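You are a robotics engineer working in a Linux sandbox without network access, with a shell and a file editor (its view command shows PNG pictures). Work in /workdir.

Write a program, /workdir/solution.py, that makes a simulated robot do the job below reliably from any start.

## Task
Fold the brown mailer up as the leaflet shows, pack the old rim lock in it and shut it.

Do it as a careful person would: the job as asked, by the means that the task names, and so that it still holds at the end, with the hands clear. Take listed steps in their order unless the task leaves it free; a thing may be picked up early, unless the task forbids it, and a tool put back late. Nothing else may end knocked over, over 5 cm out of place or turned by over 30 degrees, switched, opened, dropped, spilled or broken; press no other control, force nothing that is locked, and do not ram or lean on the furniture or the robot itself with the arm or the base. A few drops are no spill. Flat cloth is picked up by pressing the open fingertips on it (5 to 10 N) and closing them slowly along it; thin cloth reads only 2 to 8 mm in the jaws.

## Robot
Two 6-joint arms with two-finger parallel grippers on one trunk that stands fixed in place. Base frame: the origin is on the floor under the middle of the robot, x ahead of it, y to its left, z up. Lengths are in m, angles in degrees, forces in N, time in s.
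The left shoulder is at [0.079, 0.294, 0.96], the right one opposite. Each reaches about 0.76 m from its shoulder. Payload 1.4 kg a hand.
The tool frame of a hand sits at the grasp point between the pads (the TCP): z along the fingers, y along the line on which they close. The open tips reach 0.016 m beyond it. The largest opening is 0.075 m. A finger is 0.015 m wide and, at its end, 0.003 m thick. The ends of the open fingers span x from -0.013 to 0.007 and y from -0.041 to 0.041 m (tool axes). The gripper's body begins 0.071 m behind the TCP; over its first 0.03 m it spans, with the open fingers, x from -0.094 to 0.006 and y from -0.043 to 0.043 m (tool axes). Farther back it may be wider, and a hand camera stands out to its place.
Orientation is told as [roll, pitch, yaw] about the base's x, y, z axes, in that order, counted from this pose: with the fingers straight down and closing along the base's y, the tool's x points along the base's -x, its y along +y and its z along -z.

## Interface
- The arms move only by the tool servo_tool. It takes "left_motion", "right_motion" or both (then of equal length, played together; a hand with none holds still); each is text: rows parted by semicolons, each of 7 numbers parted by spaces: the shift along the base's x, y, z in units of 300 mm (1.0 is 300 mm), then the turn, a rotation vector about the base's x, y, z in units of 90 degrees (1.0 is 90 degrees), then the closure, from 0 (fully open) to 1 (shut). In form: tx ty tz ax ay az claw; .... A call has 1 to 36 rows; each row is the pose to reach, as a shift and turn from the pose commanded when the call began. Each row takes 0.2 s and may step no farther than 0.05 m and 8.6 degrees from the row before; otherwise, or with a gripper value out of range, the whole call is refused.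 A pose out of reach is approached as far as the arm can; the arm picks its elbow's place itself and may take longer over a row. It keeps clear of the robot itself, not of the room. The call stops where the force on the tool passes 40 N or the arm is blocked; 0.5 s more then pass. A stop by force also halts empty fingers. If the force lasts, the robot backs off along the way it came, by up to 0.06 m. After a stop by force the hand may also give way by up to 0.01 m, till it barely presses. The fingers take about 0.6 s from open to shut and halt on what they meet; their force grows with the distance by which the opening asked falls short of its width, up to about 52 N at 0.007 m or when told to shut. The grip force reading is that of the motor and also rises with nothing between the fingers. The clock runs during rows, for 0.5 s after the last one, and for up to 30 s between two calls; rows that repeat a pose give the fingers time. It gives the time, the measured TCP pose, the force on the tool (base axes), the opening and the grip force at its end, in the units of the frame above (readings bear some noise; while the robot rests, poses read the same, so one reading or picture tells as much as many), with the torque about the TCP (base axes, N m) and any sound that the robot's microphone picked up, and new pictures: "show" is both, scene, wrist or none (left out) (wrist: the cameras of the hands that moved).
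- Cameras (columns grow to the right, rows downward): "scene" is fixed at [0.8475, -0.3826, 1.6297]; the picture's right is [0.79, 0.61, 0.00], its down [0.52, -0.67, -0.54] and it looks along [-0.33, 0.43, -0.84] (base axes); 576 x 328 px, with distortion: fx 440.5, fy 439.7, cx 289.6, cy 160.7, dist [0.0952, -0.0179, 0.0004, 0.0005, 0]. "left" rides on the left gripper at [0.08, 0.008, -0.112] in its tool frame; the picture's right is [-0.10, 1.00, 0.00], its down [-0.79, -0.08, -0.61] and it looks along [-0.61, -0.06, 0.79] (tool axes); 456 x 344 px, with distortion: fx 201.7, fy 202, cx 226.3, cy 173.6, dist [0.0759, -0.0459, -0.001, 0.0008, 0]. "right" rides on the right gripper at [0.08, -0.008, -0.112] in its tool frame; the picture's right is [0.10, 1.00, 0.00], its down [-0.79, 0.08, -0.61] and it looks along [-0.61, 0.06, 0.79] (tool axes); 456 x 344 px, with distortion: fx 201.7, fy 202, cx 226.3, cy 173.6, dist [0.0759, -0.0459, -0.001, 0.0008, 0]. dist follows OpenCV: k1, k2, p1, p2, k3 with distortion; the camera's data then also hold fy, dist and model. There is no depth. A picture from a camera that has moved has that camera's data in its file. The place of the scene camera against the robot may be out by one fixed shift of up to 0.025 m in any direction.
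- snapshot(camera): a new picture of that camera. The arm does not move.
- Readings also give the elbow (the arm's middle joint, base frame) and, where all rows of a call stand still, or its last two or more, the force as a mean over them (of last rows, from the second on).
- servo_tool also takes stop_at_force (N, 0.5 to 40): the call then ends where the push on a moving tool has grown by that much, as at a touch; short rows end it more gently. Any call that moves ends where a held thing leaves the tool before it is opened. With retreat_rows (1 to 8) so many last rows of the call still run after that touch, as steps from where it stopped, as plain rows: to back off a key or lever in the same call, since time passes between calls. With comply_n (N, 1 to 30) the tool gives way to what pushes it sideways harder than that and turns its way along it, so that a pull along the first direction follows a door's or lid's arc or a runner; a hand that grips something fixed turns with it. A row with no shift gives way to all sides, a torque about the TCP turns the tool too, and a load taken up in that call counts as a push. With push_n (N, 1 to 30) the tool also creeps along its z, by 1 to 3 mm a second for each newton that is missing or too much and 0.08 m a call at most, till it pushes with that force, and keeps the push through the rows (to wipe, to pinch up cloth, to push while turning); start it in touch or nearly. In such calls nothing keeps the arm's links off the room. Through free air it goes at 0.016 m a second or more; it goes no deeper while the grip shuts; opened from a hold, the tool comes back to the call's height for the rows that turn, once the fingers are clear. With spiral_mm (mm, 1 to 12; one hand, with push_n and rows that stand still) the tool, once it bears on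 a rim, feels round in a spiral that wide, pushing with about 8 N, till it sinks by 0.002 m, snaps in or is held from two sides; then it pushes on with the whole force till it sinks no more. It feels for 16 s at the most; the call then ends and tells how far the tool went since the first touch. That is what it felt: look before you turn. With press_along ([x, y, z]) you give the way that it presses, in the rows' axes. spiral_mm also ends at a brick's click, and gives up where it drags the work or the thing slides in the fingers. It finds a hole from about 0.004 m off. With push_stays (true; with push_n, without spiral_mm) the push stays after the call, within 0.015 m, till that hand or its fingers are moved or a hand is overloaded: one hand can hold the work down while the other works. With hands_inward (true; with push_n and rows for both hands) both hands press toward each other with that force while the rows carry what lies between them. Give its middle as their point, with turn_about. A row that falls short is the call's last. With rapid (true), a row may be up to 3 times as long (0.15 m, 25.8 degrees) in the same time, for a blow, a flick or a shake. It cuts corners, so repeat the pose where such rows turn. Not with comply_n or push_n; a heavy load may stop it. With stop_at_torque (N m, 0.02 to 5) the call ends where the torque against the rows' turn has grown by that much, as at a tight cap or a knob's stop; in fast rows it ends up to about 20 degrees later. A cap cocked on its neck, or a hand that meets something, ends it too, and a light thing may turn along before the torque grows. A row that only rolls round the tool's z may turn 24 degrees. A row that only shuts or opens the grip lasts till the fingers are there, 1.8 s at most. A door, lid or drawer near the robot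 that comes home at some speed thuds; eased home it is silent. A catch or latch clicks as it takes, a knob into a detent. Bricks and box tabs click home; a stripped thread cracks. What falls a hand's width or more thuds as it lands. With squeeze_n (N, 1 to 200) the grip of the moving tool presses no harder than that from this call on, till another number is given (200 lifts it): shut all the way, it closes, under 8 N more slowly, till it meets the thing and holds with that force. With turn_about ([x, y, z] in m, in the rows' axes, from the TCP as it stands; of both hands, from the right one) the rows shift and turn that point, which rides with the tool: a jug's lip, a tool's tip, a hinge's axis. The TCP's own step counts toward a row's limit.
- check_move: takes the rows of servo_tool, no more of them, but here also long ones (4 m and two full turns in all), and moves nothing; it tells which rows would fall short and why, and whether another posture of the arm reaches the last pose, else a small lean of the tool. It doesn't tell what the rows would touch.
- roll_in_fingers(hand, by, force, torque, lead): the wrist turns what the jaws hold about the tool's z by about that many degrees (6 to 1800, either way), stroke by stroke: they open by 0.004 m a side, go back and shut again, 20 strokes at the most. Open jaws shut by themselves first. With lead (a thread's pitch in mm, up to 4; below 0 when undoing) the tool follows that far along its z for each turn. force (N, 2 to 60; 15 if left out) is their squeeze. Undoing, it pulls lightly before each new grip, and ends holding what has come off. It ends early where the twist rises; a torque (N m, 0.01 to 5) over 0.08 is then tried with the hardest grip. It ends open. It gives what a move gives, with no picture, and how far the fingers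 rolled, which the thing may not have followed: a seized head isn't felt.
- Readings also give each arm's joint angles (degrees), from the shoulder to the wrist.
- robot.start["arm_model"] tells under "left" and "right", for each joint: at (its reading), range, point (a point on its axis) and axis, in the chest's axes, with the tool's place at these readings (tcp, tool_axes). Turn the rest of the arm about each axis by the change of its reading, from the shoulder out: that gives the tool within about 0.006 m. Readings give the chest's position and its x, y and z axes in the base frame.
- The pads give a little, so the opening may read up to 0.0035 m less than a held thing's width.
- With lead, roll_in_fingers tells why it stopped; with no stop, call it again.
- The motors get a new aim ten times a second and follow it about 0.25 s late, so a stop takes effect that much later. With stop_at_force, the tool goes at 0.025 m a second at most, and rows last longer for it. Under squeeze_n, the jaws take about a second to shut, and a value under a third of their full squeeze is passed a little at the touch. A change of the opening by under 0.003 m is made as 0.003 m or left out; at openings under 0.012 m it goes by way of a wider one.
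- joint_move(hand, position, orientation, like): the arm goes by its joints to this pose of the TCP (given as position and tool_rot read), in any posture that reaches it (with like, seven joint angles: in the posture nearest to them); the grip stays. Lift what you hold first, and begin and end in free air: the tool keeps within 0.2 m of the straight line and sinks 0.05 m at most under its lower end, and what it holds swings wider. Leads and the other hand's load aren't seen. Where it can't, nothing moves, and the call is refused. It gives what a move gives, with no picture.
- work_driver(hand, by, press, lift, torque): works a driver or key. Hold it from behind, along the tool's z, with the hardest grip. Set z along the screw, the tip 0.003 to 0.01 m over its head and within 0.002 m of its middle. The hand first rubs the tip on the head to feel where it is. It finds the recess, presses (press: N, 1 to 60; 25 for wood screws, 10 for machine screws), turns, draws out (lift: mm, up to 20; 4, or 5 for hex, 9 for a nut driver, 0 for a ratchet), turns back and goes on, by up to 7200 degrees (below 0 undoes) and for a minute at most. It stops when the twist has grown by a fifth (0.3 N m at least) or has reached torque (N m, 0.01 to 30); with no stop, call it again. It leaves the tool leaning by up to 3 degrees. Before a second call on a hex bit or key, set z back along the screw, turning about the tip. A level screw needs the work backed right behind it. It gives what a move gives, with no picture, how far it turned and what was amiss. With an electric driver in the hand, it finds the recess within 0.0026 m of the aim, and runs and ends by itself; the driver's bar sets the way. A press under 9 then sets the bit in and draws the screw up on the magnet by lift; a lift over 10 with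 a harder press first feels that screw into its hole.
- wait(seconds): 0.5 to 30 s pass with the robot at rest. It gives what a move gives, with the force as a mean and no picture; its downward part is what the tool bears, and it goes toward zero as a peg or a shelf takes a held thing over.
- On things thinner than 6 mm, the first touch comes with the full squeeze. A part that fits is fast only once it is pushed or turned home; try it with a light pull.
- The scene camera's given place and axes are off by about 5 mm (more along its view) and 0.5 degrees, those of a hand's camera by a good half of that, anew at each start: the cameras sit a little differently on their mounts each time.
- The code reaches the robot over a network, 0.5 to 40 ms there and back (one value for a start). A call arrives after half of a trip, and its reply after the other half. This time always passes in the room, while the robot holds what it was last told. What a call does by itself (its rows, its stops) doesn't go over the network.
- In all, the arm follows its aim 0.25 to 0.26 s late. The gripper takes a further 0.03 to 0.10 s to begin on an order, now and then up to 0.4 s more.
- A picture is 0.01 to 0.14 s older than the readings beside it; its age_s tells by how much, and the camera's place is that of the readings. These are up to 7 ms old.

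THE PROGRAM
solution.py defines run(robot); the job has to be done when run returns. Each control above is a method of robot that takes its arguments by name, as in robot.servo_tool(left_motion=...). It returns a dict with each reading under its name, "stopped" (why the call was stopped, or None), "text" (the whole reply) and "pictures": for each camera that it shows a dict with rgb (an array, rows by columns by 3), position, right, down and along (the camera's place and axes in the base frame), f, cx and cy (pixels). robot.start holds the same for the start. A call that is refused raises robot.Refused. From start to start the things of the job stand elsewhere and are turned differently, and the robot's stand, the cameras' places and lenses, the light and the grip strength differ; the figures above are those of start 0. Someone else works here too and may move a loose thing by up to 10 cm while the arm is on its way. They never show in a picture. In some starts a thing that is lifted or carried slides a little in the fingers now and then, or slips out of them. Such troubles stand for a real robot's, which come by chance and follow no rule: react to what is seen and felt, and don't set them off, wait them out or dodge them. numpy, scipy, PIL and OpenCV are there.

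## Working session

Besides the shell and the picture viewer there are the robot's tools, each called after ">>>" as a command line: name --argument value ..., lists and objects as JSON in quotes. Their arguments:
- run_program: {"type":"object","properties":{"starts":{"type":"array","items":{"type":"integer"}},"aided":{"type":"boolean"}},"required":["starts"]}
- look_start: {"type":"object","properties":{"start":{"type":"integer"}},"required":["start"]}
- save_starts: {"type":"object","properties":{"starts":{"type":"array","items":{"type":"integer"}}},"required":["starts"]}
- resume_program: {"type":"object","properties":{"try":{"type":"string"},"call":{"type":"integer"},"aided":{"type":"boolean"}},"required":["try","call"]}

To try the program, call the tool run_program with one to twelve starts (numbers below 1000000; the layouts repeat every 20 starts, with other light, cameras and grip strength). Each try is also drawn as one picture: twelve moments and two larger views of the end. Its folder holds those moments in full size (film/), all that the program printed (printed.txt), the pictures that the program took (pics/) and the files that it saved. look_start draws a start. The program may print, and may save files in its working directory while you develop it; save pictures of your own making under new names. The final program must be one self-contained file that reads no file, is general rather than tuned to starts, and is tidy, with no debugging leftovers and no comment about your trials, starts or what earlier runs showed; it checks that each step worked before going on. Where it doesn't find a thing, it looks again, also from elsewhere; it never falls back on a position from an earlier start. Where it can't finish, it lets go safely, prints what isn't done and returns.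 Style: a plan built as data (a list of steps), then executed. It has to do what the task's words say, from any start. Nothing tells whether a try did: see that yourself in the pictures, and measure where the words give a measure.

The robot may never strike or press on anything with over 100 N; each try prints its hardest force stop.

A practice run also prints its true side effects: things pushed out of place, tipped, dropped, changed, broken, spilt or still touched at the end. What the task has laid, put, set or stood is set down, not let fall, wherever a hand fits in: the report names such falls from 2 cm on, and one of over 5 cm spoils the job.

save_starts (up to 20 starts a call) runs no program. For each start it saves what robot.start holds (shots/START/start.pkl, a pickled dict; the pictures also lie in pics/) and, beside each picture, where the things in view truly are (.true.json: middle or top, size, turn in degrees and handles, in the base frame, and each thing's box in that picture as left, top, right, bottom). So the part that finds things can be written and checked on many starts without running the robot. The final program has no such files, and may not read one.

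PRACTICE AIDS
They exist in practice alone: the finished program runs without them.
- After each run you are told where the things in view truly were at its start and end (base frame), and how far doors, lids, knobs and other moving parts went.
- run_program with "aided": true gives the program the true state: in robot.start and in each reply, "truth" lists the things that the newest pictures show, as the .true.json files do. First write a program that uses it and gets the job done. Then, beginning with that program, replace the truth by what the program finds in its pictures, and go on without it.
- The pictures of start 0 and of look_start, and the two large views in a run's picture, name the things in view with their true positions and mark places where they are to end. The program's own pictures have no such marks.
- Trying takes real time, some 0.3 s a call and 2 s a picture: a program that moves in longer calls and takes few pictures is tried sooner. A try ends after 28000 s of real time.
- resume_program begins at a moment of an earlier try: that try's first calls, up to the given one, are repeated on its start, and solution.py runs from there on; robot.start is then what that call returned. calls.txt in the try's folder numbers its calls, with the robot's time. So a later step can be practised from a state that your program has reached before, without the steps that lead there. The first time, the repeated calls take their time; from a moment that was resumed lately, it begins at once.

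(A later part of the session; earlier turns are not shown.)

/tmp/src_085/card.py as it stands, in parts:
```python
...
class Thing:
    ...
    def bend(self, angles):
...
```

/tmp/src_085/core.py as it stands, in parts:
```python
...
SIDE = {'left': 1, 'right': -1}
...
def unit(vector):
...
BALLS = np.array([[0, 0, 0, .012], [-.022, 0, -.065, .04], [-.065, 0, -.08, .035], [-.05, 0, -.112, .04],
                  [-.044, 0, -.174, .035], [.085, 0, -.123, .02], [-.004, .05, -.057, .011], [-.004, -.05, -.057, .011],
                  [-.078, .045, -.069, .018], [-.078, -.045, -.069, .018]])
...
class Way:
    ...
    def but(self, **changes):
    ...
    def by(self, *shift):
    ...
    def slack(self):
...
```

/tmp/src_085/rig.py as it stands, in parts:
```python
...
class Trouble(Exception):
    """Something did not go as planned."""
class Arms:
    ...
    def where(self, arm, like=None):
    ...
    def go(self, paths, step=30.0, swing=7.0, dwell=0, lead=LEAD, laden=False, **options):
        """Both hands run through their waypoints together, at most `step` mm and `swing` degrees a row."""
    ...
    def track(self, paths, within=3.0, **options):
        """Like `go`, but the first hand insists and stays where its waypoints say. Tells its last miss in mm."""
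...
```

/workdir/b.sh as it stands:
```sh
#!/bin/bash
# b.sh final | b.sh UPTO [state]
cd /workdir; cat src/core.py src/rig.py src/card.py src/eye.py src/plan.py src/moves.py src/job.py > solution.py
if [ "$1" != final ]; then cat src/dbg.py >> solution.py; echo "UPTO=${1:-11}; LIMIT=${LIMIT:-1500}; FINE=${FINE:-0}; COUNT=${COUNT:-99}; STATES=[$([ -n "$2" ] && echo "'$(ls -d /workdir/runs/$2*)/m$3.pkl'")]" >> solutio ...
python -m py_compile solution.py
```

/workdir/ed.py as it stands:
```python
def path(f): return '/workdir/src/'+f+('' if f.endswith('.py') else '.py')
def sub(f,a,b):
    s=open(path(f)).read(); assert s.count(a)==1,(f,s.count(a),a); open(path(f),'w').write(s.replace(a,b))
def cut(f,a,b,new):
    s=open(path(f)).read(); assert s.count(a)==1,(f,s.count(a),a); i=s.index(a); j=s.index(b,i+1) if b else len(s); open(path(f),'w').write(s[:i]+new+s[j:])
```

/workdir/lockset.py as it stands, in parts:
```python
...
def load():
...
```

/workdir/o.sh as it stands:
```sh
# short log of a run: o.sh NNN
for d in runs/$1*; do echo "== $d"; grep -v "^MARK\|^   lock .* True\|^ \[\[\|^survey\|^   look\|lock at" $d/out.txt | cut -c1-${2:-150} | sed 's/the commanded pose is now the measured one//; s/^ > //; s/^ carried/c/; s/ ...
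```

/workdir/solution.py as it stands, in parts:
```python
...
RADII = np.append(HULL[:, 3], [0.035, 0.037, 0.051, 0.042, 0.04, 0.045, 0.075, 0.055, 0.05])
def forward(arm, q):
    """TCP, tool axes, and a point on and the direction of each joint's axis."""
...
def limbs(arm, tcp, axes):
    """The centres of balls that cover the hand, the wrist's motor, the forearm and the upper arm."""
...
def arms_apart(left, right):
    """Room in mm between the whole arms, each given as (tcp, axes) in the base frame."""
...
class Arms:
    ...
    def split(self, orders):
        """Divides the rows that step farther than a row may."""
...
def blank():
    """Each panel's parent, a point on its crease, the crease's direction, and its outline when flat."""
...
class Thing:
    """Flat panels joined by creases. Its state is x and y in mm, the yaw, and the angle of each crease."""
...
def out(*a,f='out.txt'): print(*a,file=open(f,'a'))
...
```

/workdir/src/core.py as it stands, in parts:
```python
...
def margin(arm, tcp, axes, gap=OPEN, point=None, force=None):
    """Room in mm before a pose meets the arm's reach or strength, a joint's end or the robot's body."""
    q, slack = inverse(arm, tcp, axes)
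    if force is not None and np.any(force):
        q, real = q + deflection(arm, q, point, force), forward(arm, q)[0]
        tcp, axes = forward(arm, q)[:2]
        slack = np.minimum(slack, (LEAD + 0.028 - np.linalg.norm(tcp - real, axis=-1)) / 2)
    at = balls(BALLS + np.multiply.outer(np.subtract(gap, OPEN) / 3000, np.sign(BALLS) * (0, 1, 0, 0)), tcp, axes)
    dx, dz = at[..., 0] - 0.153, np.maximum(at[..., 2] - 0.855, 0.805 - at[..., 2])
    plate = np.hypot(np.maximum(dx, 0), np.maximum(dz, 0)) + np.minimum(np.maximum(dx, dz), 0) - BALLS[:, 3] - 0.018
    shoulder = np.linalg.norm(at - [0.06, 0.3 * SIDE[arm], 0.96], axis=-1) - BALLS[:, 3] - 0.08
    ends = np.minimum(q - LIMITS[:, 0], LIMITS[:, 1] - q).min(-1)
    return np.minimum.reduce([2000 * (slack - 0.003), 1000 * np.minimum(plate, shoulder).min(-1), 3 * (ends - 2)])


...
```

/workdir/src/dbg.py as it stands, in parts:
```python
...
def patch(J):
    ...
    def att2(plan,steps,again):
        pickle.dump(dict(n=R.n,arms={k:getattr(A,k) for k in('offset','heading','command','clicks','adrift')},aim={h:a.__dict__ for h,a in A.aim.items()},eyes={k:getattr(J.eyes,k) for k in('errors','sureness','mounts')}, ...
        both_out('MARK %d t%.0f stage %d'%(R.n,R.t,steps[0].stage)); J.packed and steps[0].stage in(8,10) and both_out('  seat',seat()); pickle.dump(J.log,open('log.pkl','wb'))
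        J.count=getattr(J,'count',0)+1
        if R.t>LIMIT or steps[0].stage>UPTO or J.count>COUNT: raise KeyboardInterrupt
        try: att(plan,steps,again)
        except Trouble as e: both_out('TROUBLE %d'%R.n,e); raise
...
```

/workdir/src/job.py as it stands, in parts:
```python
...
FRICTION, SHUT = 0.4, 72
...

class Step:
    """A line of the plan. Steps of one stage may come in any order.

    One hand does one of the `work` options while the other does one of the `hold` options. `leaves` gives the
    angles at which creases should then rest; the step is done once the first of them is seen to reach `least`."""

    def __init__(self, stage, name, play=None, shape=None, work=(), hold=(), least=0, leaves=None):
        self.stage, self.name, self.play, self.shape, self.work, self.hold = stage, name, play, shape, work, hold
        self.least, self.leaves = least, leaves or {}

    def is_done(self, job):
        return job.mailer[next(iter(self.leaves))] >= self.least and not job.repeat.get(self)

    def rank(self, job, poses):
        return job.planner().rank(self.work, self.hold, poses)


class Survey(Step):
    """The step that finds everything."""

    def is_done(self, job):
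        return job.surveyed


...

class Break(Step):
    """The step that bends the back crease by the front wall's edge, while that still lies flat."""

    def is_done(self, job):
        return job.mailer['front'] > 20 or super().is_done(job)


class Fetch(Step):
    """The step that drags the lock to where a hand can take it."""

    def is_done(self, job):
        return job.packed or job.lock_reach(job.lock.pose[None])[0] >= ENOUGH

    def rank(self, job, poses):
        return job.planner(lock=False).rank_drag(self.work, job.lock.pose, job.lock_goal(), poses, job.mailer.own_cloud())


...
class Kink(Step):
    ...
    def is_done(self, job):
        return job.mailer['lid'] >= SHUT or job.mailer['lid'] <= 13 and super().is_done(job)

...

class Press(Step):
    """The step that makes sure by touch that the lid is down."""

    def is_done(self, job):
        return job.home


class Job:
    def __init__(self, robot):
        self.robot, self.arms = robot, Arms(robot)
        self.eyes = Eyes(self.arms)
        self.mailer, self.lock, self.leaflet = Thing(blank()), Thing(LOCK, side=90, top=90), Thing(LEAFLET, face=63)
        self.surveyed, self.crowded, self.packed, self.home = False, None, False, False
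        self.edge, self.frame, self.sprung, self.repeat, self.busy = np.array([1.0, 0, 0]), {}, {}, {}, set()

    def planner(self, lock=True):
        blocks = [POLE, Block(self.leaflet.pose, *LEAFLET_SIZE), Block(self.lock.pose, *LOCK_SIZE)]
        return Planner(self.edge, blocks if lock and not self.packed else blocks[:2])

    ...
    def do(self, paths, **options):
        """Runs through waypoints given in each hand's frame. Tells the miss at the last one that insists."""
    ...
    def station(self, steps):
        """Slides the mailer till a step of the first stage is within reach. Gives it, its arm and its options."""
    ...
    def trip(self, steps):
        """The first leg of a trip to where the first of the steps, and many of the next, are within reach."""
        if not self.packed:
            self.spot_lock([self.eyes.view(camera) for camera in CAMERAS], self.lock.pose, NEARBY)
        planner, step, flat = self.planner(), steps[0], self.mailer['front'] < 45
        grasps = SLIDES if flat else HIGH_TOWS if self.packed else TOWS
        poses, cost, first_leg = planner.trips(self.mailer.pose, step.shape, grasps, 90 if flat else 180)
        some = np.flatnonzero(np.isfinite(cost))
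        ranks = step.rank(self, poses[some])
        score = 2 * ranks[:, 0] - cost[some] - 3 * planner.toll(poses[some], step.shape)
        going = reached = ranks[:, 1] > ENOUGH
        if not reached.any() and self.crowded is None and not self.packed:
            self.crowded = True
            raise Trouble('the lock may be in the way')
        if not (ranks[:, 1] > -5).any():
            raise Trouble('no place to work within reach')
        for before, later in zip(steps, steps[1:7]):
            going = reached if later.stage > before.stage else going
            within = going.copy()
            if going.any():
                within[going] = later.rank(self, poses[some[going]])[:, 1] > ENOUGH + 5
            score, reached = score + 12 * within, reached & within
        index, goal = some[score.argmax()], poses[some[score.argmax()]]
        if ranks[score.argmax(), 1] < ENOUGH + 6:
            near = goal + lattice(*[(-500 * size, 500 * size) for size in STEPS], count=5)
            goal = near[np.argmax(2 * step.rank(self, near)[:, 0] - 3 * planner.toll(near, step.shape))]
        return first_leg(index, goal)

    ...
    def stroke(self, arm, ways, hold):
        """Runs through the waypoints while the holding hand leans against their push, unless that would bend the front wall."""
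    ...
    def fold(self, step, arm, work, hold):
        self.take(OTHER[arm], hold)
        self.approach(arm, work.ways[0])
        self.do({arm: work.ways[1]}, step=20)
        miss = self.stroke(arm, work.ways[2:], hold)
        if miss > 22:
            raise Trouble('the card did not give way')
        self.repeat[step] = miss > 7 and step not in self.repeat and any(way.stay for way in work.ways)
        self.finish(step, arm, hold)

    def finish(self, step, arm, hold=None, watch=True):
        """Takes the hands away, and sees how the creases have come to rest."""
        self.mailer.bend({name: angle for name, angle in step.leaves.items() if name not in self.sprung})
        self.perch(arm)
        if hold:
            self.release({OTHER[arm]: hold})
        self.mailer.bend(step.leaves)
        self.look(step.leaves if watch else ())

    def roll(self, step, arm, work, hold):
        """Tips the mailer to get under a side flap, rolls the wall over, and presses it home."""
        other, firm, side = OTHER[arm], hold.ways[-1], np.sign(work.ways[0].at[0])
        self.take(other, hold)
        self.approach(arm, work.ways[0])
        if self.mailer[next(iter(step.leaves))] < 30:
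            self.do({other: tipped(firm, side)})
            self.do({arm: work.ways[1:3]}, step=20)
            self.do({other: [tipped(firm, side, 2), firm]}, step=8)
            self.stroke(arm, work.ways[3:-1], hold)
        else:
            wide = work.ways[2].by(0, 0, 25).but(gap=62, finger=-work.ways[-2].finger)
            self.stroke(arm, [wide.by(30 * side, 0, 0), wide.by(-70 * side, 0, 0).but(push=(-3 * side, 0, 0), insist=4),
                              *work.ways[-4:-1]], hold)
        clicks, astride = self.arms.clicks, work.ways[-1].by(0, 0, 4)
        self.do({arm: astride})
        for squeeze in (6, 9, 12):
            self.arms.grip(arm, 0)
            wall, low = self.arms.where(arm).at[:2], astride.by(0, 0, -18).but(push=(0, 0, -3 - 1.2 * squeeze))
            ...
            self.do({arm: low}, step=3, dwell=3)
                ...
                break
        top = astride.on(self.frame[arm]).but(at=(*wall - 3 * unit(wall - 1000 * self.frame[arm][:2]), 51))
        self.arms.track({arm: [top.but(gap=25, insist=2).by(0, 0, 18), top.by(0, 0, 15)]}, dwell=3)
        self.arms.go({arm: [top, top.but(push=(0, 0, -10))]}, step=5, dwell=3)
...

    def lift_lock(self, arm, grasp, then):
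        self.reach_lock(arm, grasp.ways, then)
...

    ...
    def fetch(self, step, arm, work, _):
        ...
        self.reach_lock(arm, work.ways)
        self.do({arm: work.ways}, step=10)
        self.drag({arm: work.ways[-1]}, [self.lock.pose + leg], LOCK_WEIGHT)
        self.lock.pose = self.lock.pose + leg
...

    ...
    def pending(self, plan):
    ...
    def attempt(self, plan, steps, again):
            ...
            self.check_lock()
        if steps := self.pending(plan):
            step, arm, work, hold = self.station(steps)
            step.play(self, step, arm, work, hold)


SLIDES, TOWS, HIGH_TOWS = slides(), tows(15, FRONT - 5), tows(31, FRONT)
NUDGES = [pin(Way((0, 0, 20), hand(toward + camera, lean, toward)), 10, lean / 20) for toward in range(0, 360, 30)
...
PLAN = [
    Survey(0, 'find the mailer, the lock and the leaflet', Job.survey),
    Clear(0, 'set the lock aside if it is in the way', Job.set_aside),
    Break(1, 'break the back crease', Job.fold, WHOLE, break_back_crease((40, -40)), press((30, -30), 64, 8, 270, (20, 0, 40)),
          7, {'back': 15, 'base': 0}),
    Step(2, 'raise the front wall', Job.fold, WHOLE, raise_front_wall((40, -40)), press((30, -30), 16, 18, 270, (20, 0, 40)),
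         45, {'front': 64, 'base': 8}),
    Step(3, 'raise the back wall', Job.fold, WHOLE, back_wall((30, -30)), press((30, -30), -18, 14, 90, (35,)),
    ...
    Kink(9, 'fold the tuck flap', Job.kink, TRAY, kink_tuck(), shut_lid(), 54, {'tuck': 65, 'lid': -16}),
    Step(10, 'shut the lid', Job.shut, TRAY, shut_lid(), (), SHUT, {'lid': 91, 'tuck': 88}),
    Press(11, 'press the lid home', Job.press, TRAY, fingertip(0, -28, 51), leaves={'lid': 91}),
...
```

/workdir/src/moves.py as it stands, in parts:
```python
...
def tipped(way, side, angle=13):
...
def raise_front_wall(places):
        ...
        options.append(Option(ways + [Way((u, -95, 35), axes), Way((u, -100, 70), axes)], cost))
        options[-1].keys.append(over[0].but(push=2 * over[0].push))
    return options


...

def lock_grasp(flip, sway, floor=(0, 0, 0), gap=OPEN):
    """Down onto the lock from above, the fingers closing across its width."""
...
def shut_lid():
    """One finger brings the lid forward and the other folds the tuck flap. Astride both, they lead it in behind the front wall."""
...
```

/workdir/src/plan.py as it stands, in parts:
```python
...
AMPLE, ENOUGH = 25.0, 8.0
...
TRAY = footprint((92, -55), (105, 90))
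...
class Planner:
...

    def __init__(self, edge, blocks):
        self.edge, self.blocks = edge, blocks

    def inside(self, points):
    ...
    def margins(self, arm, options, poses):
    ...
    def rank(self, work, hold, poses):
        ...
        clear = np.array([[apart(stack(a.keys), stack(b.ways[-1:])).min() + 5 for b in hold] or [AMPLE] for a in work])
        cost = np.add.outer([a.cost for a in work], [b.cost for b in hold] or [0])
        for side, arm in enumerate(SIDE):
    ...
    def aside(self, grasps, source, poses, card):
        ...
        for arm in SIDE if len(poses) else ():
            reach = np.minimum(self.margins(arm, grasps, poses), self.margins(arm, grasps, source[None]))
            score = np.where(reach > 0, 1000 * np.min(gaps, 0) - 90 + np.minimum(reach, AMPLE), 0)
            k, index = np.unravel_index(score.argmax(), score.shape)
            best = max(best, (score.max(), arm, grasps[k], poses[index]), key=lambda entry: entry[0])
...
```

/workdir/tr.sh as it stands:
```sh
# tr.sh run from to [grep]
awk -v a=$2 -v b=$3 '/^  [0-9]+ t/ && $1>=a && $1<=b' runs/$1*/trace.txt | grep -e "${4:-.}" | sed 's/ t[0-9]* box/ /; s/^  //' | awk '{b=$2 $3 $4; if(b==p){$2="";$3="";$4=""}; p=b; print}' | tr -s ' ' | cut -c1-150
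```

```bash
cd /workdir; cat backs.py; python backs.py 090; python backs.py 091; grep -n "meet\|TROUBLE\| > " runs/091_start28/out.txt | tail -22 | cut -c1-220
```

```text
import re,glob,sys
for d in sorted(sum((glob.glob('runs/%s*'%a) for a in sys.argv[1:]),[])):
    try: L=open(d+'/trace.txt').read().split('\n')
    except: continue
    st={}; cur=None
    for l in L:
        m=re.match(r' > raise the back wall: (\w+) m(\S+) opt (\S+)',l)
        if m: cur=dict(arm=m[1][0],opt=m[3],top=0,n=0,at='',miss='')
        if re.match(r'  \d+ t',l):
            for k,v in re.findall(r' (\w+)=(-?\d+)',l): st[k]=int(v)
            if cur:
                w=re.search(r'\|%s\((\S+) (\S+) (\S+)\) e\((\S+) (\S+) (\S+)\)'%cur['arm'],l)
                if w and st.get('ba',0)>=max(cur['top'],128) and int(w[3])<40: cur['top']=st['ba']; cur['at']=w[0]; cur['n']+=1
        if cur and 'stroke miss' in l: cur['miss']=l.split()[-1]
        if cur and l.startswith('MARK'): print(d[5:],cur['opt'],'top',cur['top'],cur['n'],cur['at'],'miss',cur['miss'],'rest',[st.get(k) for k in ('ba','lbe','rbe','li')]); cur=None
090_start26 18/0 top 159 16 |l(-23 12 15) e(-1 1 1) miss 2 rest [95, -44, -44, -22]
090_start36 11/9 top 160 27 |r(29 8 18) e(0 1 5) miss 5 rest [95, -44, -44, -20]
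090_start37 6/4 top 160 24 |l(37 9 18) e(0 3 4) miss 5 rest [95, -45, -45, -26]
090_start38 6/2 top 159 27 |l(30 11 17) e(0 1 3) miss 4 rest [95, -45, -45, -23]
090_start39 18/2 top 158 23 |l(-40 1 16) e(0 1 2) miss 2 rest [94, -44, -44, -24]
091_start28 18/6 top 160 19 |l(-30 10 16) e(-1 1 2) miss 3 rest [95, -45, -45, -24]
091_start60 6/6 top 160 15 |l(33 7 14) e(0 1 0) miss 1 rest [95, -44, -44, -22]
091_start62 6/8 top 160 18 |l(25 17 14) e(-1 1 0) miss 2 rest [94, -43, -43, -21]
091_start67 6/2 top 160 24 |l(29 13 17) e(0 2 3) miss 4 rest [95, -44, -44, -22]
091_start69 6/8 top 160 16 |l(38 11 16) e(-1 1 2) miss 3 rest [95, -45, -45, -20]
091_start72 18/2 top 147 16 |l(-37 8 18) e(-1 0 5) miss 5 rest [86, -14, -14, -8]
091_start73 6/6 top 159 16 |l(21 16 14) e(0 -3 0) miss 3 rest [95, -44, -44, -23]
73:    573 right : row 12 (row 12: the arm would meet the other arm; short by 0.005 m and 1.0 degrees (-11 20 0 104 50 97 41) (75 33 0 91 18 118 107)
74:    578 right : row 1 (row 1: the arm would meet the other arm; short by 0.022 m and 1.0 degrees) (-11 20 0 104 50 97 41) (76 33 0 91 18 119 107)
75:    579 right : row 1 (row 1: the arm would meet the other arm; short by 0.044 m and 0.0 degrees) (-11 20 0 104 50 97 41) (76 33 0 91 18 119 107)
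76:TROUBLE 579 a pose was out of reach
79: > fold the left wing in: right m25 opt 0/6
80:    600 right : row 13 (row 13: the arm would meet the other arm; short by 0.018 m and 2.0 degrees (-11 19 0 104 49 97 40) (76 33 0 92 18 121 108)
81:    605 right : row 1 (row 1: the arm would meet the other arm; short by 0.021 m and 0.0 degrees) (-11 19 0 104 49 97 40) (75 33 0 92 16 120 107)
82:    606 right : row 1 (row 1: the arm would meet the other arm; short by 0.037 m and 0.0 degrees) (-11 19 0 104 49 97 40) (75 33 0 92 16 120 107)
83:TROUBLE 606 a pose was out of reach
86: > fold the left wing in: right m25 opt 0/6
87:    627 right : row 13 (row 13: the arm would meet the other arm; short by 0.022 m and 2.0 degrees (-11 19 0 104 50 97 40) (76 33 0 92 19 121 108)
88:    632 right : row 1 (row 1: the arm would meet the other arm; short by 0.021 m and 0.0 degrees) (-11 19 0 104 50 97 40) (75 33 0 93 15 120 107)
89:    633 right : row 1 (row 1: the arm would meet the other arm; short by 0.039 m and 0.0 degrees) (-11 19 0 104 50 97 40) (75 33 0 93 15 120 107)
90:TROUBLE 633 a pose was out of reach
93: > fold the left wing in: right m25 opt 0/6
94:    654 right : row 13 (row 13: the arm would meet the other arm; short by 0.025 m and 2.0 degrees (-12 19 0 105 49 97 40) (75 34 0 91 19 121 108)
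95:    659 right : row 1 (row 1: the arm would meet the other arm; short by 0.021 m and 0.0 degrees) (-12 19 0 105 49 97 40) (75 34 0 92 16 120 107)
96:    660 right : row 1 (row 1: the arm would meet the other arm; short by 0.039 m and 0.0 degrees) (-12 19 0 105 49 97 40) (75 34 0 92 16 120 107)
97:TROUBLE 660 a pose was out of reach
100: > fold the left wing in: right m25 opt 0/6
101:    681 right : row 13 (row 13: the arm would meet the other arm; short by 0.029 m and 3.0 degrees (-12 19 0 105 49 97 40) (75 34 0 91 19 121 108)
102:TROUBLE 681 a pose was out of reach
```

```bash
cd /workdir; grep -n "def evidence" -A32 src/eye.py; grep -n "^def scan" -A22 src/eye.py;  grep -n "^def agreement" -A16 src/eye.py
```

```text
102:    def evidence(self, edge, leaflet, target):
103-        """For each pixel, the area in square mm that speaks for card being there (above 0) or against it."""
104-        (place, axes), lens = self.stand, self.picture
105-        y, x = np.indices(self.hidden.shape)
106-        rays = np.dstack([(x - lens['cx']) / lens['f'], (y - lens['cy']) / lens['fy'], np.ones(x.shape)]) @ axes.T
107-        spots = place[:2] + rays[..., :2] * (TABLE - place[2]) / np.minimum(rays[..., 2:], -0.05)
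108-        plain = (np.abs(spots @ edge[:2] - edge[2] - 0.3) < 0.29) & (self.outline(leaflet.shown()) == 0)
109-        weights = np.where(self.brown > 0.5, plain, -1.0 * (self.shade() > -0.7)) * (self.hidden == 0)
110-        return (weights * (1000 * math.dist(place, target) / lens['f']) ** 2).astype(np.float32)
111-
112-    def silhouette(self, rims, faces):
113-        """The edge points that should show against the background: their indices, pixels and outward normals."""
114-        at, along, out, off = np.moveaxis(self.project(rims), 1, 0)
115-        normal = (along - at)[:, ::-1] * (1, -1)
116-        normal /= np.linalg.norm(normal, axis=1, keepdims=True) + 1e-9
117-        normal *= np.sign(((out - at) * normal).sum(1, keepdims=True))
118-        at = at + normal * np.abs(((off - at) * normal).sum(1, keepdims=True)) * CARD / 2
119-        probes = at[:, None] + normal[:, None] * [[-3], [2], [4]]
120-        covered, hidden = (sample(mask.astype(np.float32), probes, 1) for mask in (self.outline(faces), self.hidden))
121-        shown = np.flatnonzero((covered[:, 1:].max(1) < 0.3) & (covered[:, 0] > 0.5) & (hidden.max(1) < 0.1))
122-        return shown, at[shown], normal[shown]
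123-
124-    def shift(self, at, normal, most=36):
125-        """The shift in pixels that lays these edge points best onto the card's outline."""
126-        steps, layer = np.arange(-most, most + 1, 3), self.layer('brown')
127-        shifts = np.stack(np.meshgrid(steps, steps), -1).reshape(-1, 1, 2)
128-        contrast = sample(layer, at + shifts - 4 * normal) - sample(layer, at + shifts + 4 * normal)
129-        return shifts[np.argmax(np.nansum(contrast, 1) - 0.02 * np.abs(shifts).sum((1, 2)))]
130-
131-    def edges(self, at, normal, reach):
132-        """How far along each normal the card ends, in pixels; not a number where it is not seen to."""
133-        steps = np.arange(-reach - 2.5, reach + 2.6, 0.5)
134-        line = at[:, None] + normal[:, None] * steps[:, None]
189:def scan(maps, thing, names, angles):
190-    """Sets creases to the one angle that agrees best with the pictures, favouring the angles that they have."""
191-    usual, tries = thing.state, []
192-    for change in [{}] + [dict.fromkeys(names, angle) for angle in angles]:
193-        thing.state = usual.copy()
194-        thing.bend(change)
195-        tries.append((agreement(maps, thing) - 5 * np.abs(thing.state - usual).max(), thing.state))
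196-    thing.state = max(tries, key=lambda entry: entry[0])[1]
197-
198-
199-def table_edge(views, mailer):
200-    """The table's edge between the robot and the mailer, as its inward normal and its offset.
201-
202-    It is the line where the grey begins, with nothing but grey behind it."""
203-    layers = [(view, np.where(view.shade() > -0.9, view.layer('grey', mailer.shown()), np.nan)) for view in views]
204-    near, behind = mailer.pose[:2], lattice((30, 150), (-300, 350), (0, 0), count=8)[::8] + (0, 0, TABLE)
205-    angle, gap = np.degrees(np.arctan2(near[1], near[0])), 0.13
206-    for turns, gaps, inset in ((80, 0.17, 0.012), (5, 0.016, 0.005), (1, 0.004, 0.003)):
207-        angles, gaps = np.reshape(np.meshgrid(angle + turns * np.linspace(-1, 1, 41), gap + gaps * np.linspace(-1, 1, 29)), (2, -1))
208-        lines = np.column_stack([near - gaps[:, None] * np.transpose(cs(angles)), angles])
209-        pairs = np.array([[(s * inset, along, TABLE) for s in (1, -1)] for along in np.linspace(-0.3, 0.35, 60)])
210-        grey = np.hstack([sample(layer, view.project(placed(behind, lines))) for view, layer in layers])
211-        floor = np.nansum(1 - grey, 1) / (np.isfinite(grey).sum(1) + 5)
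183:def agreement(maps, thing):
184-    """The area of card in the thing's silhouettes, less the area there that is plainly not card."""
185-    faces = thing.shown()
186-    return sum(float(cv2.sumElems(weights * view.outline(faces))[0]) for view, weights in maps)
187-
188-
189-def scan(maps, thing, names, angles):
190-    """Sets creases to the one angle that agrees best with the pictures, favouring the angles that they have."""
191-    usual, tries = thing.state, []
192-    for change in [{}] + [dict.fromkeys(names, angle) for angle in angles]:
193-        thing.state = usual.copy()
194-        thing.bend(change)
195-        tries.append((agreement(maps, thing) - 5 * np.abs(thing.state - usual).max(), thing.state))
196-    thing.state = max(tries, key=lambda entry: entry[0])[1]
197-
198-
199-def table_edge(views, mailer):
```

```bash
cd /workdir; cat lib.py | head -40; cat > a_.py <<'E'
import pickle,glob,numpy as np
import solution as S
def q(a): return np.delete(np.array(a,float),2)
for l,r in [((-11,20,0,104,50,97,41),(75,33,0,91,18,118,107)),((-12,19,0,105,49,97,40),(75,34,0,92,16,120,107))]:
    L,R=S.forward('left',q(l))[:2],S.forward('right',q(r))[:2]
    a,b=S.limbs('left',*L),S.limbs('right',*R)
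    g=1000*(np.linalg.norm(a[:,None]-b[None],axis=-1)-S.RADII[:,None]-S.RADII)
    print(S.arms_apart(L,R),np.unravel_index(g.argmin(),g.shape))
for d in sorted(glob.glob('runs/09*')+glob.glob('runs/088*')+glob.glob('runs/089*')):
    try: log=pickle.load(open(d+'/log.pkl','rb'))
    except Exception as e: continue
    t=S.Thing(S.blank()); s=''
    for r in log:
        w=r['a'][0] if r['a'] else []
        if w and w[0] in('front','back') and len(w)>=2:
            t.state=r['after']
            if w[0]=='front': s+=' F%.0f/%.0f'%(t['front'],r['angles'].get('front',np.nan))
            elif len(w)>2: s+=' B'+' '.join('%.0f/%.0f'%(t[k],r['angles'].get(k,np.nan)) for k in w if k!='base')
    print(d[5:],s)
E
python a_.py; bash tr.sh 091_start28 560 580 | cut -c1-170
```

```text
import util,time,pickle,sys
from util import truth,start,save,grid
for f in ('core','rig','card','eye','plan','moves','job'): exec(compile(open('/workdir/src/%s.py'%f).read(),'/workdir/src/%s.py'%f,'exec'))
class R:
    def __init__(s,st): s.start=st
def draw(view,things=(),edge=None,cols=((0,255,0),(0,255,255),(255,0,255))):
    im=view.picture['rgb'].copy(); im[view.hidden>0]=im[view.hidden>0]*[.6,.6,.6]+[0,0,50]
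    for t,c in zip(things,cols):
        for f in t.shown():
            p=view.project(f)
            if np.isfinite(p).all(): cv2.polylines(im,[(16*p.clip(-9999,9999)).astype(np.int32)],True,c,1,cv2.LINE_AA,4)
    if edge is not None:
        P=np.array([[*(edge[:2]*edge[2]+t*np.array([-edge[1],edge[0]])),TABLE] for t in np.arange(-.8,.8,.02)])
        for p in view.project(P):
            if np.isfinite(p).all() and abs(p).max()<999: cv2.circle(im,tuple(p.round().astype(int).tolist()),1,(255,0,0),-1)
    return im
def revive(run,n):
    import glob
    d=pickle.load(open(glob.glob('/workdir/runs/%s*/m%d.pkl'%(run,n))[0],'rb')); J=Job(R(d['start']))
    J.arms.__dict__.update(d['arms']); J.arms.aim={h:Way(**a) for h,a in d['aim'].items()}; J.eyes.__dict__.update(d['eyes']); J.edge=d['edge']; J.packed=d['packed']; J.crowded=d.get('crowded'); J.surveyed=True
    for t,st in zip((J.mailer,J.lock,J.leaflet),d['things']): t.state=st
    return J,d
np.set_printoptions(precision=1,suppress=True,linewidth=160)
35.30148657722786 (np.int64(19), np.int64(7))
45.81134200142364 (np.int64(19), np.int64(7))
088_start26  F63/69 B96/95 -26/-23 -45/-44 -46/-44
088_start28  F57/64 B11/13 0/0 -0/0 -0/0 B96/95 -24/-23 -47/-45 -44/-45
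088_start30  F67/67 B96/95 -23/-21 -45/-44 -45/-44
088_start33  F43/44 F43/44 F49/51 B96/94 -25/-22 -43/-44 -47/nan
088_start34  F67/70 B94/94 -26/-26 -43/-45 -44/-45
088_start36  F12/nan F6/nan F12/nan F17/nan
090_start26  F51/66 B96/95 -25/-22 -45/-44 -45/-44
090_start28  F6/6 F31/34 F54/36
090_start36  F50/48 B96/95 -22/-20 -43/-44 -46/-44
090_start37  F53/71 B97/95 -29/-26 -47/-45 -44/-45
090_start38  F64/71 B95/95 -23/-23 -46/-45 -42/-45
090_start39  F55/55 B96/94 -25/-24 -45/-44 -44/-44
091_start28  F69/65 B12/14 -0/0 -0/0 -0/0 B97/95 -26/-24 -47/-45 -45/-45
091_start60  F63/62 B93/95 -21/-22 -44/-44 -43/-44
091_start62  F61/62 B95/94 -22/-21 -44/-43 -41/-43
091_start67  F70/68 B96/95 -23/-22 -44/-44 -42/-44
091_start69  F58/56 B97/95 -22/-20 -45/-45 -42/-45 F54/43
091_start71  F37/65 F37/65 F37/67 F35/67 F34/68 F36/68 F36/68 F36/68 F35/68
091_start72  F51/50 B90/86 -13/-8 -11/-14 -16/-14
091_start73  F45/45 F43/45 F62/65 B96/95 -25/-23 -43/-44 -44/-44
560 (416 294 55) |l(21 -53 91) e(-2 0 1) w75 
561 |l(-27 58 274) e(1 0 -1) w75
565 |l(45 101 208) e(-1 2 -3) w75
569 |l(47 73 126) e(1 0 0) w75
570 |l(45 52 126) e(-1 1 0) w75
571 (413 296 55) |l(46 48 126) e(-1 1 0) w2 li=-0
572 |l(46 48 125) e(-1 1 -1) w2
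573 |r(-143 100 163) e(-2 -4 -3) w0
578 |r(-142 100 165) e(-52 -8 59) w0
579 |r(-142 100 165) e(-52 -8 59) w0
580 |l(46 48 126) e(0 0 1) w2
```

```bash
cd /workdir; cat > a_.py <<'E'
import pickle,glob,numpy as np,re
import solution as S
np.set_printoptions(precision=3,suppress=True,linewidth=160)
def q(a): return np.delete(np.array(a,float),2)
seen=set()
for f in sorted(glob.glob('runs/0[6-9]*/out.txt')):
  for line in open(f):
    if 'meet the other arm' in line:
        m=re.findall(r'\(((?:-?\d+ ){6}-?\d+)\)',line)
        if len(m)<2: continue
        l,r=[tuple(map(int,x.split())) for x in m]
        key=(f,tuple(np.round(np.array(l+r)/15)))
        if key in seen: continue
        seen.add(key)
        L,R=S.forward('left',q(l)),S.forward('right',q(r))
        a,b=S.limbs('left',*L[:2]),S.limbs('right',*R[:2])
        g=1000*(np.linalg.norm(a[:,None]-b[None],axis=-1)-S.RADII[:,None]-S.RADII)
        ds=[(1000*(np.linalg.norm(x-p,axis=-1)-S.RADII)) for x,p in ((b,L[2][1]),(b,L[2][0]),(a,R[2][1]))]
        print(f[5:16],l,r,'%.0f'%S.arms_apart(L[:2],R[:2]),[int(x) for x in np.unravel_index(g.argmin(),g.shape)],[(round(d.min()),int(d.argmin())) for d in ds])
E
python a_.py
```

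```text
080_start27 (59, 60, 0, 48, 62, 88, -6) (28, -30, 0, 120, 65, 76, 32) -1 [13, 3] [(450, 0), (469, 0), (244, 10)]
085_start28 (39, 48, 0, 82, 88, 128, 65) (30, 4, 0, 106, 43, 69, 38) 24 [13, 3] [(410, 0), (428, 7), (378, 7)]
091_start28 (-11, 20, 0, 104, 50, 97, 41) (75, 33, 0, 91, 18, 118, 107) 35 [19, 7] [(55, 7), (63, 7), (555, 19)]
```

```bash
cd /workdir; cp -r src /tmp/src_091; cat > a_.py <<'E'
from ed import *
sub('core',"""    shoulder = np.linalg.norm(at - [0.06, 0.3 * SIDE[arm], 0.96], axis=-1) - BALLS[:, 3] - 0.08
""","""    shoulder = np.linalg.norm(np.abs(at) - [0.06, 0.3, 0.96], axis=-1) - BALLS[:, 3] - 0.08
""")
cut('job','class Step:','class Survey(Step)','''class Step:
    """A line of the plan. Steps of one stage may come in any order; those of an earlier stage are not gone back to.

    One hand does one of the `work` options while the other does one of the `hold` options. `leaves` gives the
    angles at which creases should then rest. The step is done once the first of them is seen to reach `least`,
    or that less `slack` after the hand has twice felt the card give way."""

    def __init__(self, stage, name, play=None, shape=None, work=(), hold=(), least=0, leaves=None, slack=0):
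        self.stage, self.name, self.play, self.shape, self.work, self.hold = stage, name, play, shape, work, hold
        self.least, self.leaves, self.slack = least, leaves or {}, slack

    def is_done(self, job):
        least = self.least - self.slack * (job.played[self] > 1)
        return self.stage < job.stage or job.mailer[next(iter(self.leaves))] >= least and self is not job.doubted

    def rank(self, job, poses):
        return job.planner().rank(self.work, self.hold, poses)


''')
cut('job','class Break(Step)','class Fetch(Step)','')
sub('job',"job.mailer['lid'] <= 13 and super().is_done(job)","job.mailer['lid'] <= 13 and job.mailer['tuck'] >= self.least")
sub('job','class Press(Step):','''class Shut(Step):
    """The step that shuts the lid, however often it springs open."""

    def is_done(self, job):
        return job.mailer['lid'] >= SHUT


class Press(Step):''')
sub('job',"""        self.edge, self.frame, self.sprung, self.repeat, self.busy = np.array([1.0, 0, 0]), {}, {}, {}, set()
""","""        self.edge, self.frame, self.sprung, self.busy = np.array([1.0, 0, 0]), {}, {}, set()
        self.stage, self.doubted, self.played, self.dislike = 0, None, collections.Counter(), collections.Counter()
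""")
sub('job',"blocks if lock and not self.packed else blocks[:2])","blocks if lock and not self.packed else blocks[:2], self.dislike)")
sub('job',"self.mailer['front'] < 45\n","steps[0].stage <= 2\n")
sub('job',"""        miss = self.stroke(arm, work.ways[2:], hold)
        if miss > 22:
            raise Trouble('the card did not give way')
        self.repeat[step] = miss > 7 and step not in self.repeat and any(way.stay for way in work.ways)
        self.finish(step, arm, hold)
""","""        deeper = 6 * (step is self.doubted)
        miss = self.stroke(arm, [way.by(*deeper * unit(way.push)) if way.stay else way for way in work.ways[2:]], hold)
        if miss > 22 + deeper:
            raise Trouble('the card did not give way')
        self.finish(step, arm, hold)
        astray = max(abs(self.mailer[name] - angle) for name, angle in step.leaves.items())
        if self.played[step] == 1 and any(way.stay for way in work.ways) and (miss > 7 or astray > 20):
            self.doubted = step
""")
sub('job',"""        self.mailer.bend({name: angle for name, angle in step.leaves.items() if name not in self.sprung})
""","""        self.played[step] += 1
        self.doubted = None
        self.mailer.bend({name: angle for name, angle in step.leaves.items() if name not in self.sprung})
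""")
cut('job',"        if self.mailer[next(iter(step.leaves))] < 30:","        for squeeze in (6, 9, 12):","""        self.do({other: tipped(firm, side)})
        self.do({arm: work.ways[1:3]}, step=20)
        self.do({other: [tipped(firm, side, 2), firm]}, step=8)
        self.stroke(arm, work.ways[3:-4], hold)
        if self.played[step]:
            self.stroke(arm, round_wall(work.ways, side), hold)
        self.stroke(arm, work.ways[-4:-1], hold)
        clicks, astride = self.arms.clicks, work.ways[-1].by(0, 0, 4)
        self.do({arm: astride})
""")
cut('job',"        self.arms.track({arm: [top.but(gap=25","    def lift_lock","""        self.arms.track({arm: [top.but(gap=25, insist=2).by(0, 0, 18)]}, dwell=3)
        if self.arms.clicks > clicks:
            self.arms.go({arm: top.by(0, 0, 15)}, dwell=3)
            self.arms.go({arm: [top, top.but(push=(0, 0, -10))]}, step=5, dwell=3)
            self.arms.go({arm: top})
        self.arms.go({arm: top.by(0, 0, 40)})
        self.finish(step, arm, hold, watch=self.arms.clicks == clicks)

""")
sub('moves','def lock_grasp(','''def round_wall(ways, side):
    """From over a side wall that has sprung back and leans outward, round to its outside and in against it."""
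    outside = ways[6].slack().but(at=(135 * side, 0, 33), gap=60, finger=-ways[-2].finger)
    return [ways[8].slack(), ways[6].slack().by(45 * side, 0, 0), outside,
            outside.but(at=(94 * side, 0, 33), push=(-2 * side, 0, 0), insist=3)]


def lock_grasp(''')
sub('job',"        self.do({arm: work.ways}, step=10)\n        self.drag","        self.do({arm: work.ways}, step=10, lead=0.07)\n        self.drag")
sub('job',"""        if steps := self.pending(plan):
            step, arm, work, hold = self.station(steps)
            step.play(self, step, arm, work, hold)
""","""        if steps := self.pending(plan):
            self.stage = max(self.stage, steps[0].stage)
            step, arm, work, hold = self.station(steps)
            self.dislike[work] += 4 * bool(step.leaves)
            step.play(self, step, arm, work, hold)
""")
sub('job',"    Break(1,","    Step(1,")
sub('job',"45, {'front': 64, 'base': 8}),","45, {'front': 64, 'base': 8}, slack=15),")
sub('job',"Step(10, 'shut the lid', Job.shut, TRAY, shut_lid(), (), SHUT, {'lid': 91, 'tuck': 88})","Shut(10, 'shut the lid', Job.shut, TRAY, shut_lid(), leaves={'lid': 91, 'tuck': 88})")
sub('plan',"""    def __init__(self, edge, blocks):
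        self.edge, self.blocks = edge, blocks
""","""    def __init__(self, edge, blocks, dislike):
        self.edge, self.blocks, self.dislike = edge, blocks, dislike
""")
sub('plan',"[a.cost for a in work]","[a.cost + self.dislike[a] for a in work]")
sub('plan',"""            reach = np.minimum(self.margins(arm, grasps, poses), self.margins(arm, grasps, source[None]))
            score = np.where(reach > 0, 1000 * np.min(gaps, 0) - 90 + np.minimum(reach, AMPLE), 0)
""","""            reach = np.minimum(self.margins(arm, grasps, poses) - 20, self.margins(arm, grasps, source[None]))
            score = np.where(reach > 0, np.minimum(1000 * np.min(gaps, 0), 200) - 90 + np.minimum(reach, AMPLE), 0)
""")
sub('moves',"push=2 * over[0].push","push=1.8 * over[0].push")
sub('dbg',"crowded=J.crowded,","crowded=J.crowded,stage=J.stage,doubted=J.doubted and PLAN.index(J.doubted),played={PLAN.index(k):v for k,v in J.played.items()},dislike={(i,j):J.dislike[o] for i,p in enumerate(PLAN) for j,o in enumerate(p.work) if J.dislike[o]},")
sub('dbg',"J.surveyed=True\n","J.surveyed=True\n        J.stage=d.get('stage',0); J.doubted=d.get('doubted') and PLAN[d['doubted']]; J.played.update({PLAN[k]:v for k,v in d.get('played',{}).items()}); J.dislike.update({PLAN[i].work[j]:v for (i,j),v in d.get('dislike',{}).items()})\n")
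E
python a_.py; grep -n "MARK\| > \|TROU" runs/091_start72/out.txt | cut -c1-120 | head -40; grep -n "Planner(\|\.repeat" *.py | grep -v "^solution\|^a_" | head
```

```text
1:MARK 0 t0 stage 0
9:MARK 23 t55 stage 1
26:TROUBLE 116 the lock may be in the way
27:MARK 118 t252 stage 0
35:MARK 144 t278 stage 1
46: > break the back crease: right m21 opt 23/21
50:MARK 223 t395 stage 2
51: > raise the front wall: right m22 opt 23/21
55:TROUBLE 261 stopped in row 16 (left hand): the force on the tool passed its limit at 40 N (the readings are from afte
56:MARK 271 t453 stage 2
58: > raise the back wall: left m21 opt 18/2
62:MARK 332 t537 stage 4
67: > fold the right front ear in: right m25 opt 0/0
71:MARK 377 t619 stage 4
72: > fold the left back ear in: left m25 opt 3/4
76:MARK 416 t679 stage 4
77: > fold the right back ear in: right m25 opt 3/17
81:MARK 463 t747 stage 4
82: > fold the left front ear in: left m25 opt 0/4
86:MARK 491 t794 stage 4
88: > fold the left front ear in: left m25 opt 0/4
92:MARK 521 t842 stage 5
93: > roll the left side wall over: left m25 opt 0/13
97:MARK 577 t926 stage 5
99: > roll the left side wall over: left m25 opt 0/13
103:MARK 636 t1017 stage 5
105: > roll the left side wall over: left m25 opt 0/13
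109:TROUBLE 664 stopped in row 3 (left hand): the arm was blocked; the commanded pose is now the measured one
110:MARK 674 t1080 stage 5
112: > roll the right side wall over: right m25 opt 2/10
118:MARK 717 t1151 stage 5
119: > roll the left side wall over: left m25 opt 0/13
123:TROUBLE 731 stopped in row 7 (left hand): the force on the tool passed its limit at 40 N (the readings are from afte
124:MARK 741 t1188 stage 5
126: > roll the left side wall over: left m25 opt 0/13
130:TROUBLE 758 stopped in row 6 (left hand): the force on the tool passed its limit at 40 N (the readings are from afte
131:MARK 768 t1226 stage 5
133: > roll the left side wall over: left m25 opt 0/13
137:TROUBLE 785 stopped in row 7 (left hand): the force on the tool passed its limit at 40 N (the readings are from afte
138:MARK 795 t1265 stage 5
feas.py:4:    P=Planner(np.array([1,0,-1.]),[]); poses=P.grid(np.array([.4,0,0.]))[0].reshape(-1,3); poses=poses[P.allowed(poses,shape)>0]; R=P.rank(work,hold,poses); ok=R[:,1]>ENOUGH
```

```bash
cd /workdir; cat > a_.py <<'E'
from ed import *
sub('job',"self is not job.doubted","self not in job.doubted")
sub('job',"= 0, None, collections.Counter()","= 0, set(), collections.Counter()")
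sub('job',"6 * (step is self.doubted)","6 * (step in self.doubted)")
sub('job',"self.doubted = step\n","self.doubted.add(step)\n")
sub('job',"self.doubted = None\n","self.doubted.discard(step)\n")
sub('dbg',"doubted=J.doubted and PLAN.index(J.doubted)","doubted=[PLAN.index(k) for k in J.doubted]")
sub('dbg',"J.doubted=d.get('doubted') and PLAN[d['doubted']]","J.doubted={PLAN[k] for k in d.get('doubted',[])}")
sub('dbg',"J.stage=d.get('stage',0)","J.stage=d.get('stage',int(os.environ.get('X',STAGE)))")
E
python a_.py; sed -i 's/COUNT=${COUNT:-99};/COUNT=${COUNT:-99}; STAGE=${STAGE:-0};/' b.sh; STAGE=3 FINE=0 LIMIT=2600 ./b.sh 5 091_start72 271; tail -1 solution.py
```

```text
UPTO=5; LIMIT=2600; FINE=0; COUNT=99; STAGE=3; STATES=['/workdir/runs/091_start72/m271.pkl']
```

>>> resume_program --try "091_start72" --call 271 --aided true

```text
start 72: the program ran to its end; ended at 1283 s after 541 calls; force stops 3, the hardest at 40 N; side effects: none; picture: runs/092_start72/film.png
truly, at the start (base frame, m): brown mailer middle [0.264, 0.129, 0.741], turned -11.0 degrees; old rim lock middle [0.513, -0.032, 0.75], turned -102.0 degrees; brown mailer inside top [0.264, 0.133, 0.743], turned -11.0 degrees; brown mailer lid middle [0.29, 0.272, 0.741], turned to -0.0 degrees (shut 90.0, open 0.0); brown mailer back wall middle [0.277, 0.202, 0.741], turned to -0.0 degrees (shut 90.0, open 0.0); brown mailer right lid wing middle [0.383, 0.256, 0.741], turned to 0.0 degrees (shut 90.0, open 0.0); brown mailer tuck flap middle [0.303, 0.339, 0.741], turned to -0.0 degrees (shut 90.0, open 0.0); brown mailer right back ear middle [0.381, 0.181, 0.741], turned to 0.0 degrees (shut 90.0, open 0.0); brown mailer left lid wing middle [0.198, 0.291, 0.741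], turned to 0.0 degrees (shut 90.0, open 0.0); brown mailer left back ear middle [0.173, 0.22, 0.741], turned to 0.0 degrees (shut 90.0, open 0.0); brown mailer right outer wall middle [0.374, 0.109, 0.741], turned to -0.0 degrees (shut 90.0, open 0.0); mailer leaflet middle [0.506, 0.391, 0.873], turned -33.0 degrees; brown mailer right wall top middle [0.401, 0.104, 0.741], turned to 0.0 degrees (shut 90.0, open 0.0); brown mailer left outer wall middle [0.153, 0.15, 0.741], turned to -0.0 degrees (shut 90.0, open 0.0); brown mailer right inner wall middle [0.427, 0.099, 0.741], turned to 0.0 degrees (shut 90.0, open 0.0); brown mailer left wall top middle [0.126, 0.155, 0.741], turned to -0.0 degrees (shut 90.0, open 0.0)
truly, at the end (base frame, m): brown mailer middle [0.521, -0.087, 0.741], turned -90.0 degrees; old rim lock middle [0.66, -0.041, 0.75], turned -167.0 degrees; brown mailer inside top [0.525, -0.087, 0.743], turned -90.0 degrees; brown mailer left lid wing middle [0.589, 0.007, 0.835], turned to 0.1 degrees (shut 90.0, open 0.0); brown mailer left wall top middle [0.521, -0.001, 0.789], turned to 92.3 degrees (shut 90.0, open 0.0); brown mailer tuck flap middle [0.613, -0.087, 0.898], turned to -1.2 degrees (shut 90.0, open 0.0); brown mailer lid middle [0.588, -0.087, 0.834], turned to -19.0 degrees (shut 90.0, open 0.0); brown mailer left outer wall middle [0.521, 0.002, 0.766], turned to 89.4 degrees (shut 90.0, open 0.0); brown mailer left inner wall middle [0.521, -0.005, 0.766], turned to 86.9 degrees (shut 90.0, open 0.0); brown mailer front wall middle [0.472, -0.087, 0.765], turned to 90.0 degrees (shut 90.0, open 0.0); brown mailer back wall middle [0.571, -0.087, 0.766], turned to 88.7 degrees (shut 90.0, open 0.0); brown mailer right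 lid wing middle [0.589, -0.181, 0.835], turned to -1.2 degrees (shut 90.0, open 0.0); brown mailer right front ear middle [0.493, -0.171, 0.764], turned to 90.6 degrees (shut 90.0, open 0.0); brown mailer right back ear middle [0.551, -0.178, 0.765], turned to 70.9 degrees (shut 90.0, open 0.0); brown mailer right outer wall middle [0.521, -0.199, 0.743], turned to 4.0 degrees (shut 90.0, open 0.0); brown mailer right wall top middle [0.521, -0.225, 0.747], turned to 39.5 degrees (shut 90.0, open 0.0)
truly, parts that move: brown mailer lid turns from 90 (shut) to 0 (open) degrees: -0 at the start, -39 to 3.9 on the way, -19 at the end; brown mailer back wall turns from 90 (shut) to 0 (open) degrees: -0 at the start, -0 to 159.1 on the way, 88.7 at the end; brown mailer right lid wing turns from 90 (shut) to 0 (open) degrees: 0 at the start, -5.1 to 0.3 on the way, -1.2 at the end; brown mailer tuck flap turns from 90 (shut) to 0 (open) degrees: -0 at the start, -1.6 to 1.9 on the way, -1.2 at the end; brown mailer right back ear turns from 90 (shut) to 0 (open) degrees: 0 at the start, -73.7 to 139.9 on the way, 70.9 at the end; brown mailer left lid wing turns from 90 (shut) to 0 (open) degrees: 0 at the start, 0 to 0.1 on the way, 0.1 at the end; brown mailer left back ear turns from 90 (shut) to 0 (open) degrees: 0 at the start, -73.7 to 150.1 on the way, 89.4 at the end; brown mailer right outer wall turns from 90 (shut) to 0 (open) degrees: -0 at the start, -0 to 11.8 on the way, 4 at the end
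roll the right side wall over: stopped in row 2 (right hand): the force on the tool passed its limit at 40 N (the readings are from after the stop); the commanded pose is now the measured one
roll the right side wall over: stopped in row 2 (right hand): the force on the tool passed its limit at 40 N (the readings are from after the stop); the commanded pose is now the measured one
```

```bash
cd /workdir; bash o.sh 092_start72 150; python backs.py 092
```

```text
== runs/092_start72
back wall: left m17 18/2; back wall: left m20 18/0; c right(45 -54 15) 5 to(424 -103 -86) miss(18 -10 3); right front ear: right m25 0/0; left back ear: left m25 3/4; right back ear: right m25 3/17; left front ear: left m25 0/4; left wall: left m25 0/13; 571 click; right wall: right m25 0/10; right wall: right m25 1/10; 668 stopped in row 2 (right hand): the force on the tool passed its limit at 40 N (the reading; TROUBLE 668 stopped in row 2 (right hand): the force on the tool passed its limit at 40 N (the readings are from after the stop);  the commanded pose i; right wall: right m25 2/10; right wall: right m25 3/10; right wall: right m25 4/10; 802 stopped in row 2 (right hand): the force on the tool passed its limit at 40 N (the reading; TROUBLE 802 stopped in row 2 (right hand): the force on the tool passed its limit at 40 N (the readings are from after the stop);  the commanded pose i; END t1283 real1543 ['right wall', 'pack the lock'] li-19 tu-1 lw0 rbe71 ro4 rt38 ri-0 rw-1; 
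092_start72 18/2 top 146 16 |l(-39 8 18) e(-1 1 4) miss 4 rest [86, -13, -13, -9]
092_start72 18/0 top 159 15 |l(-42 6 12) e(-2 0 4) miss 5 rest [94, -42, -42, -20]
```

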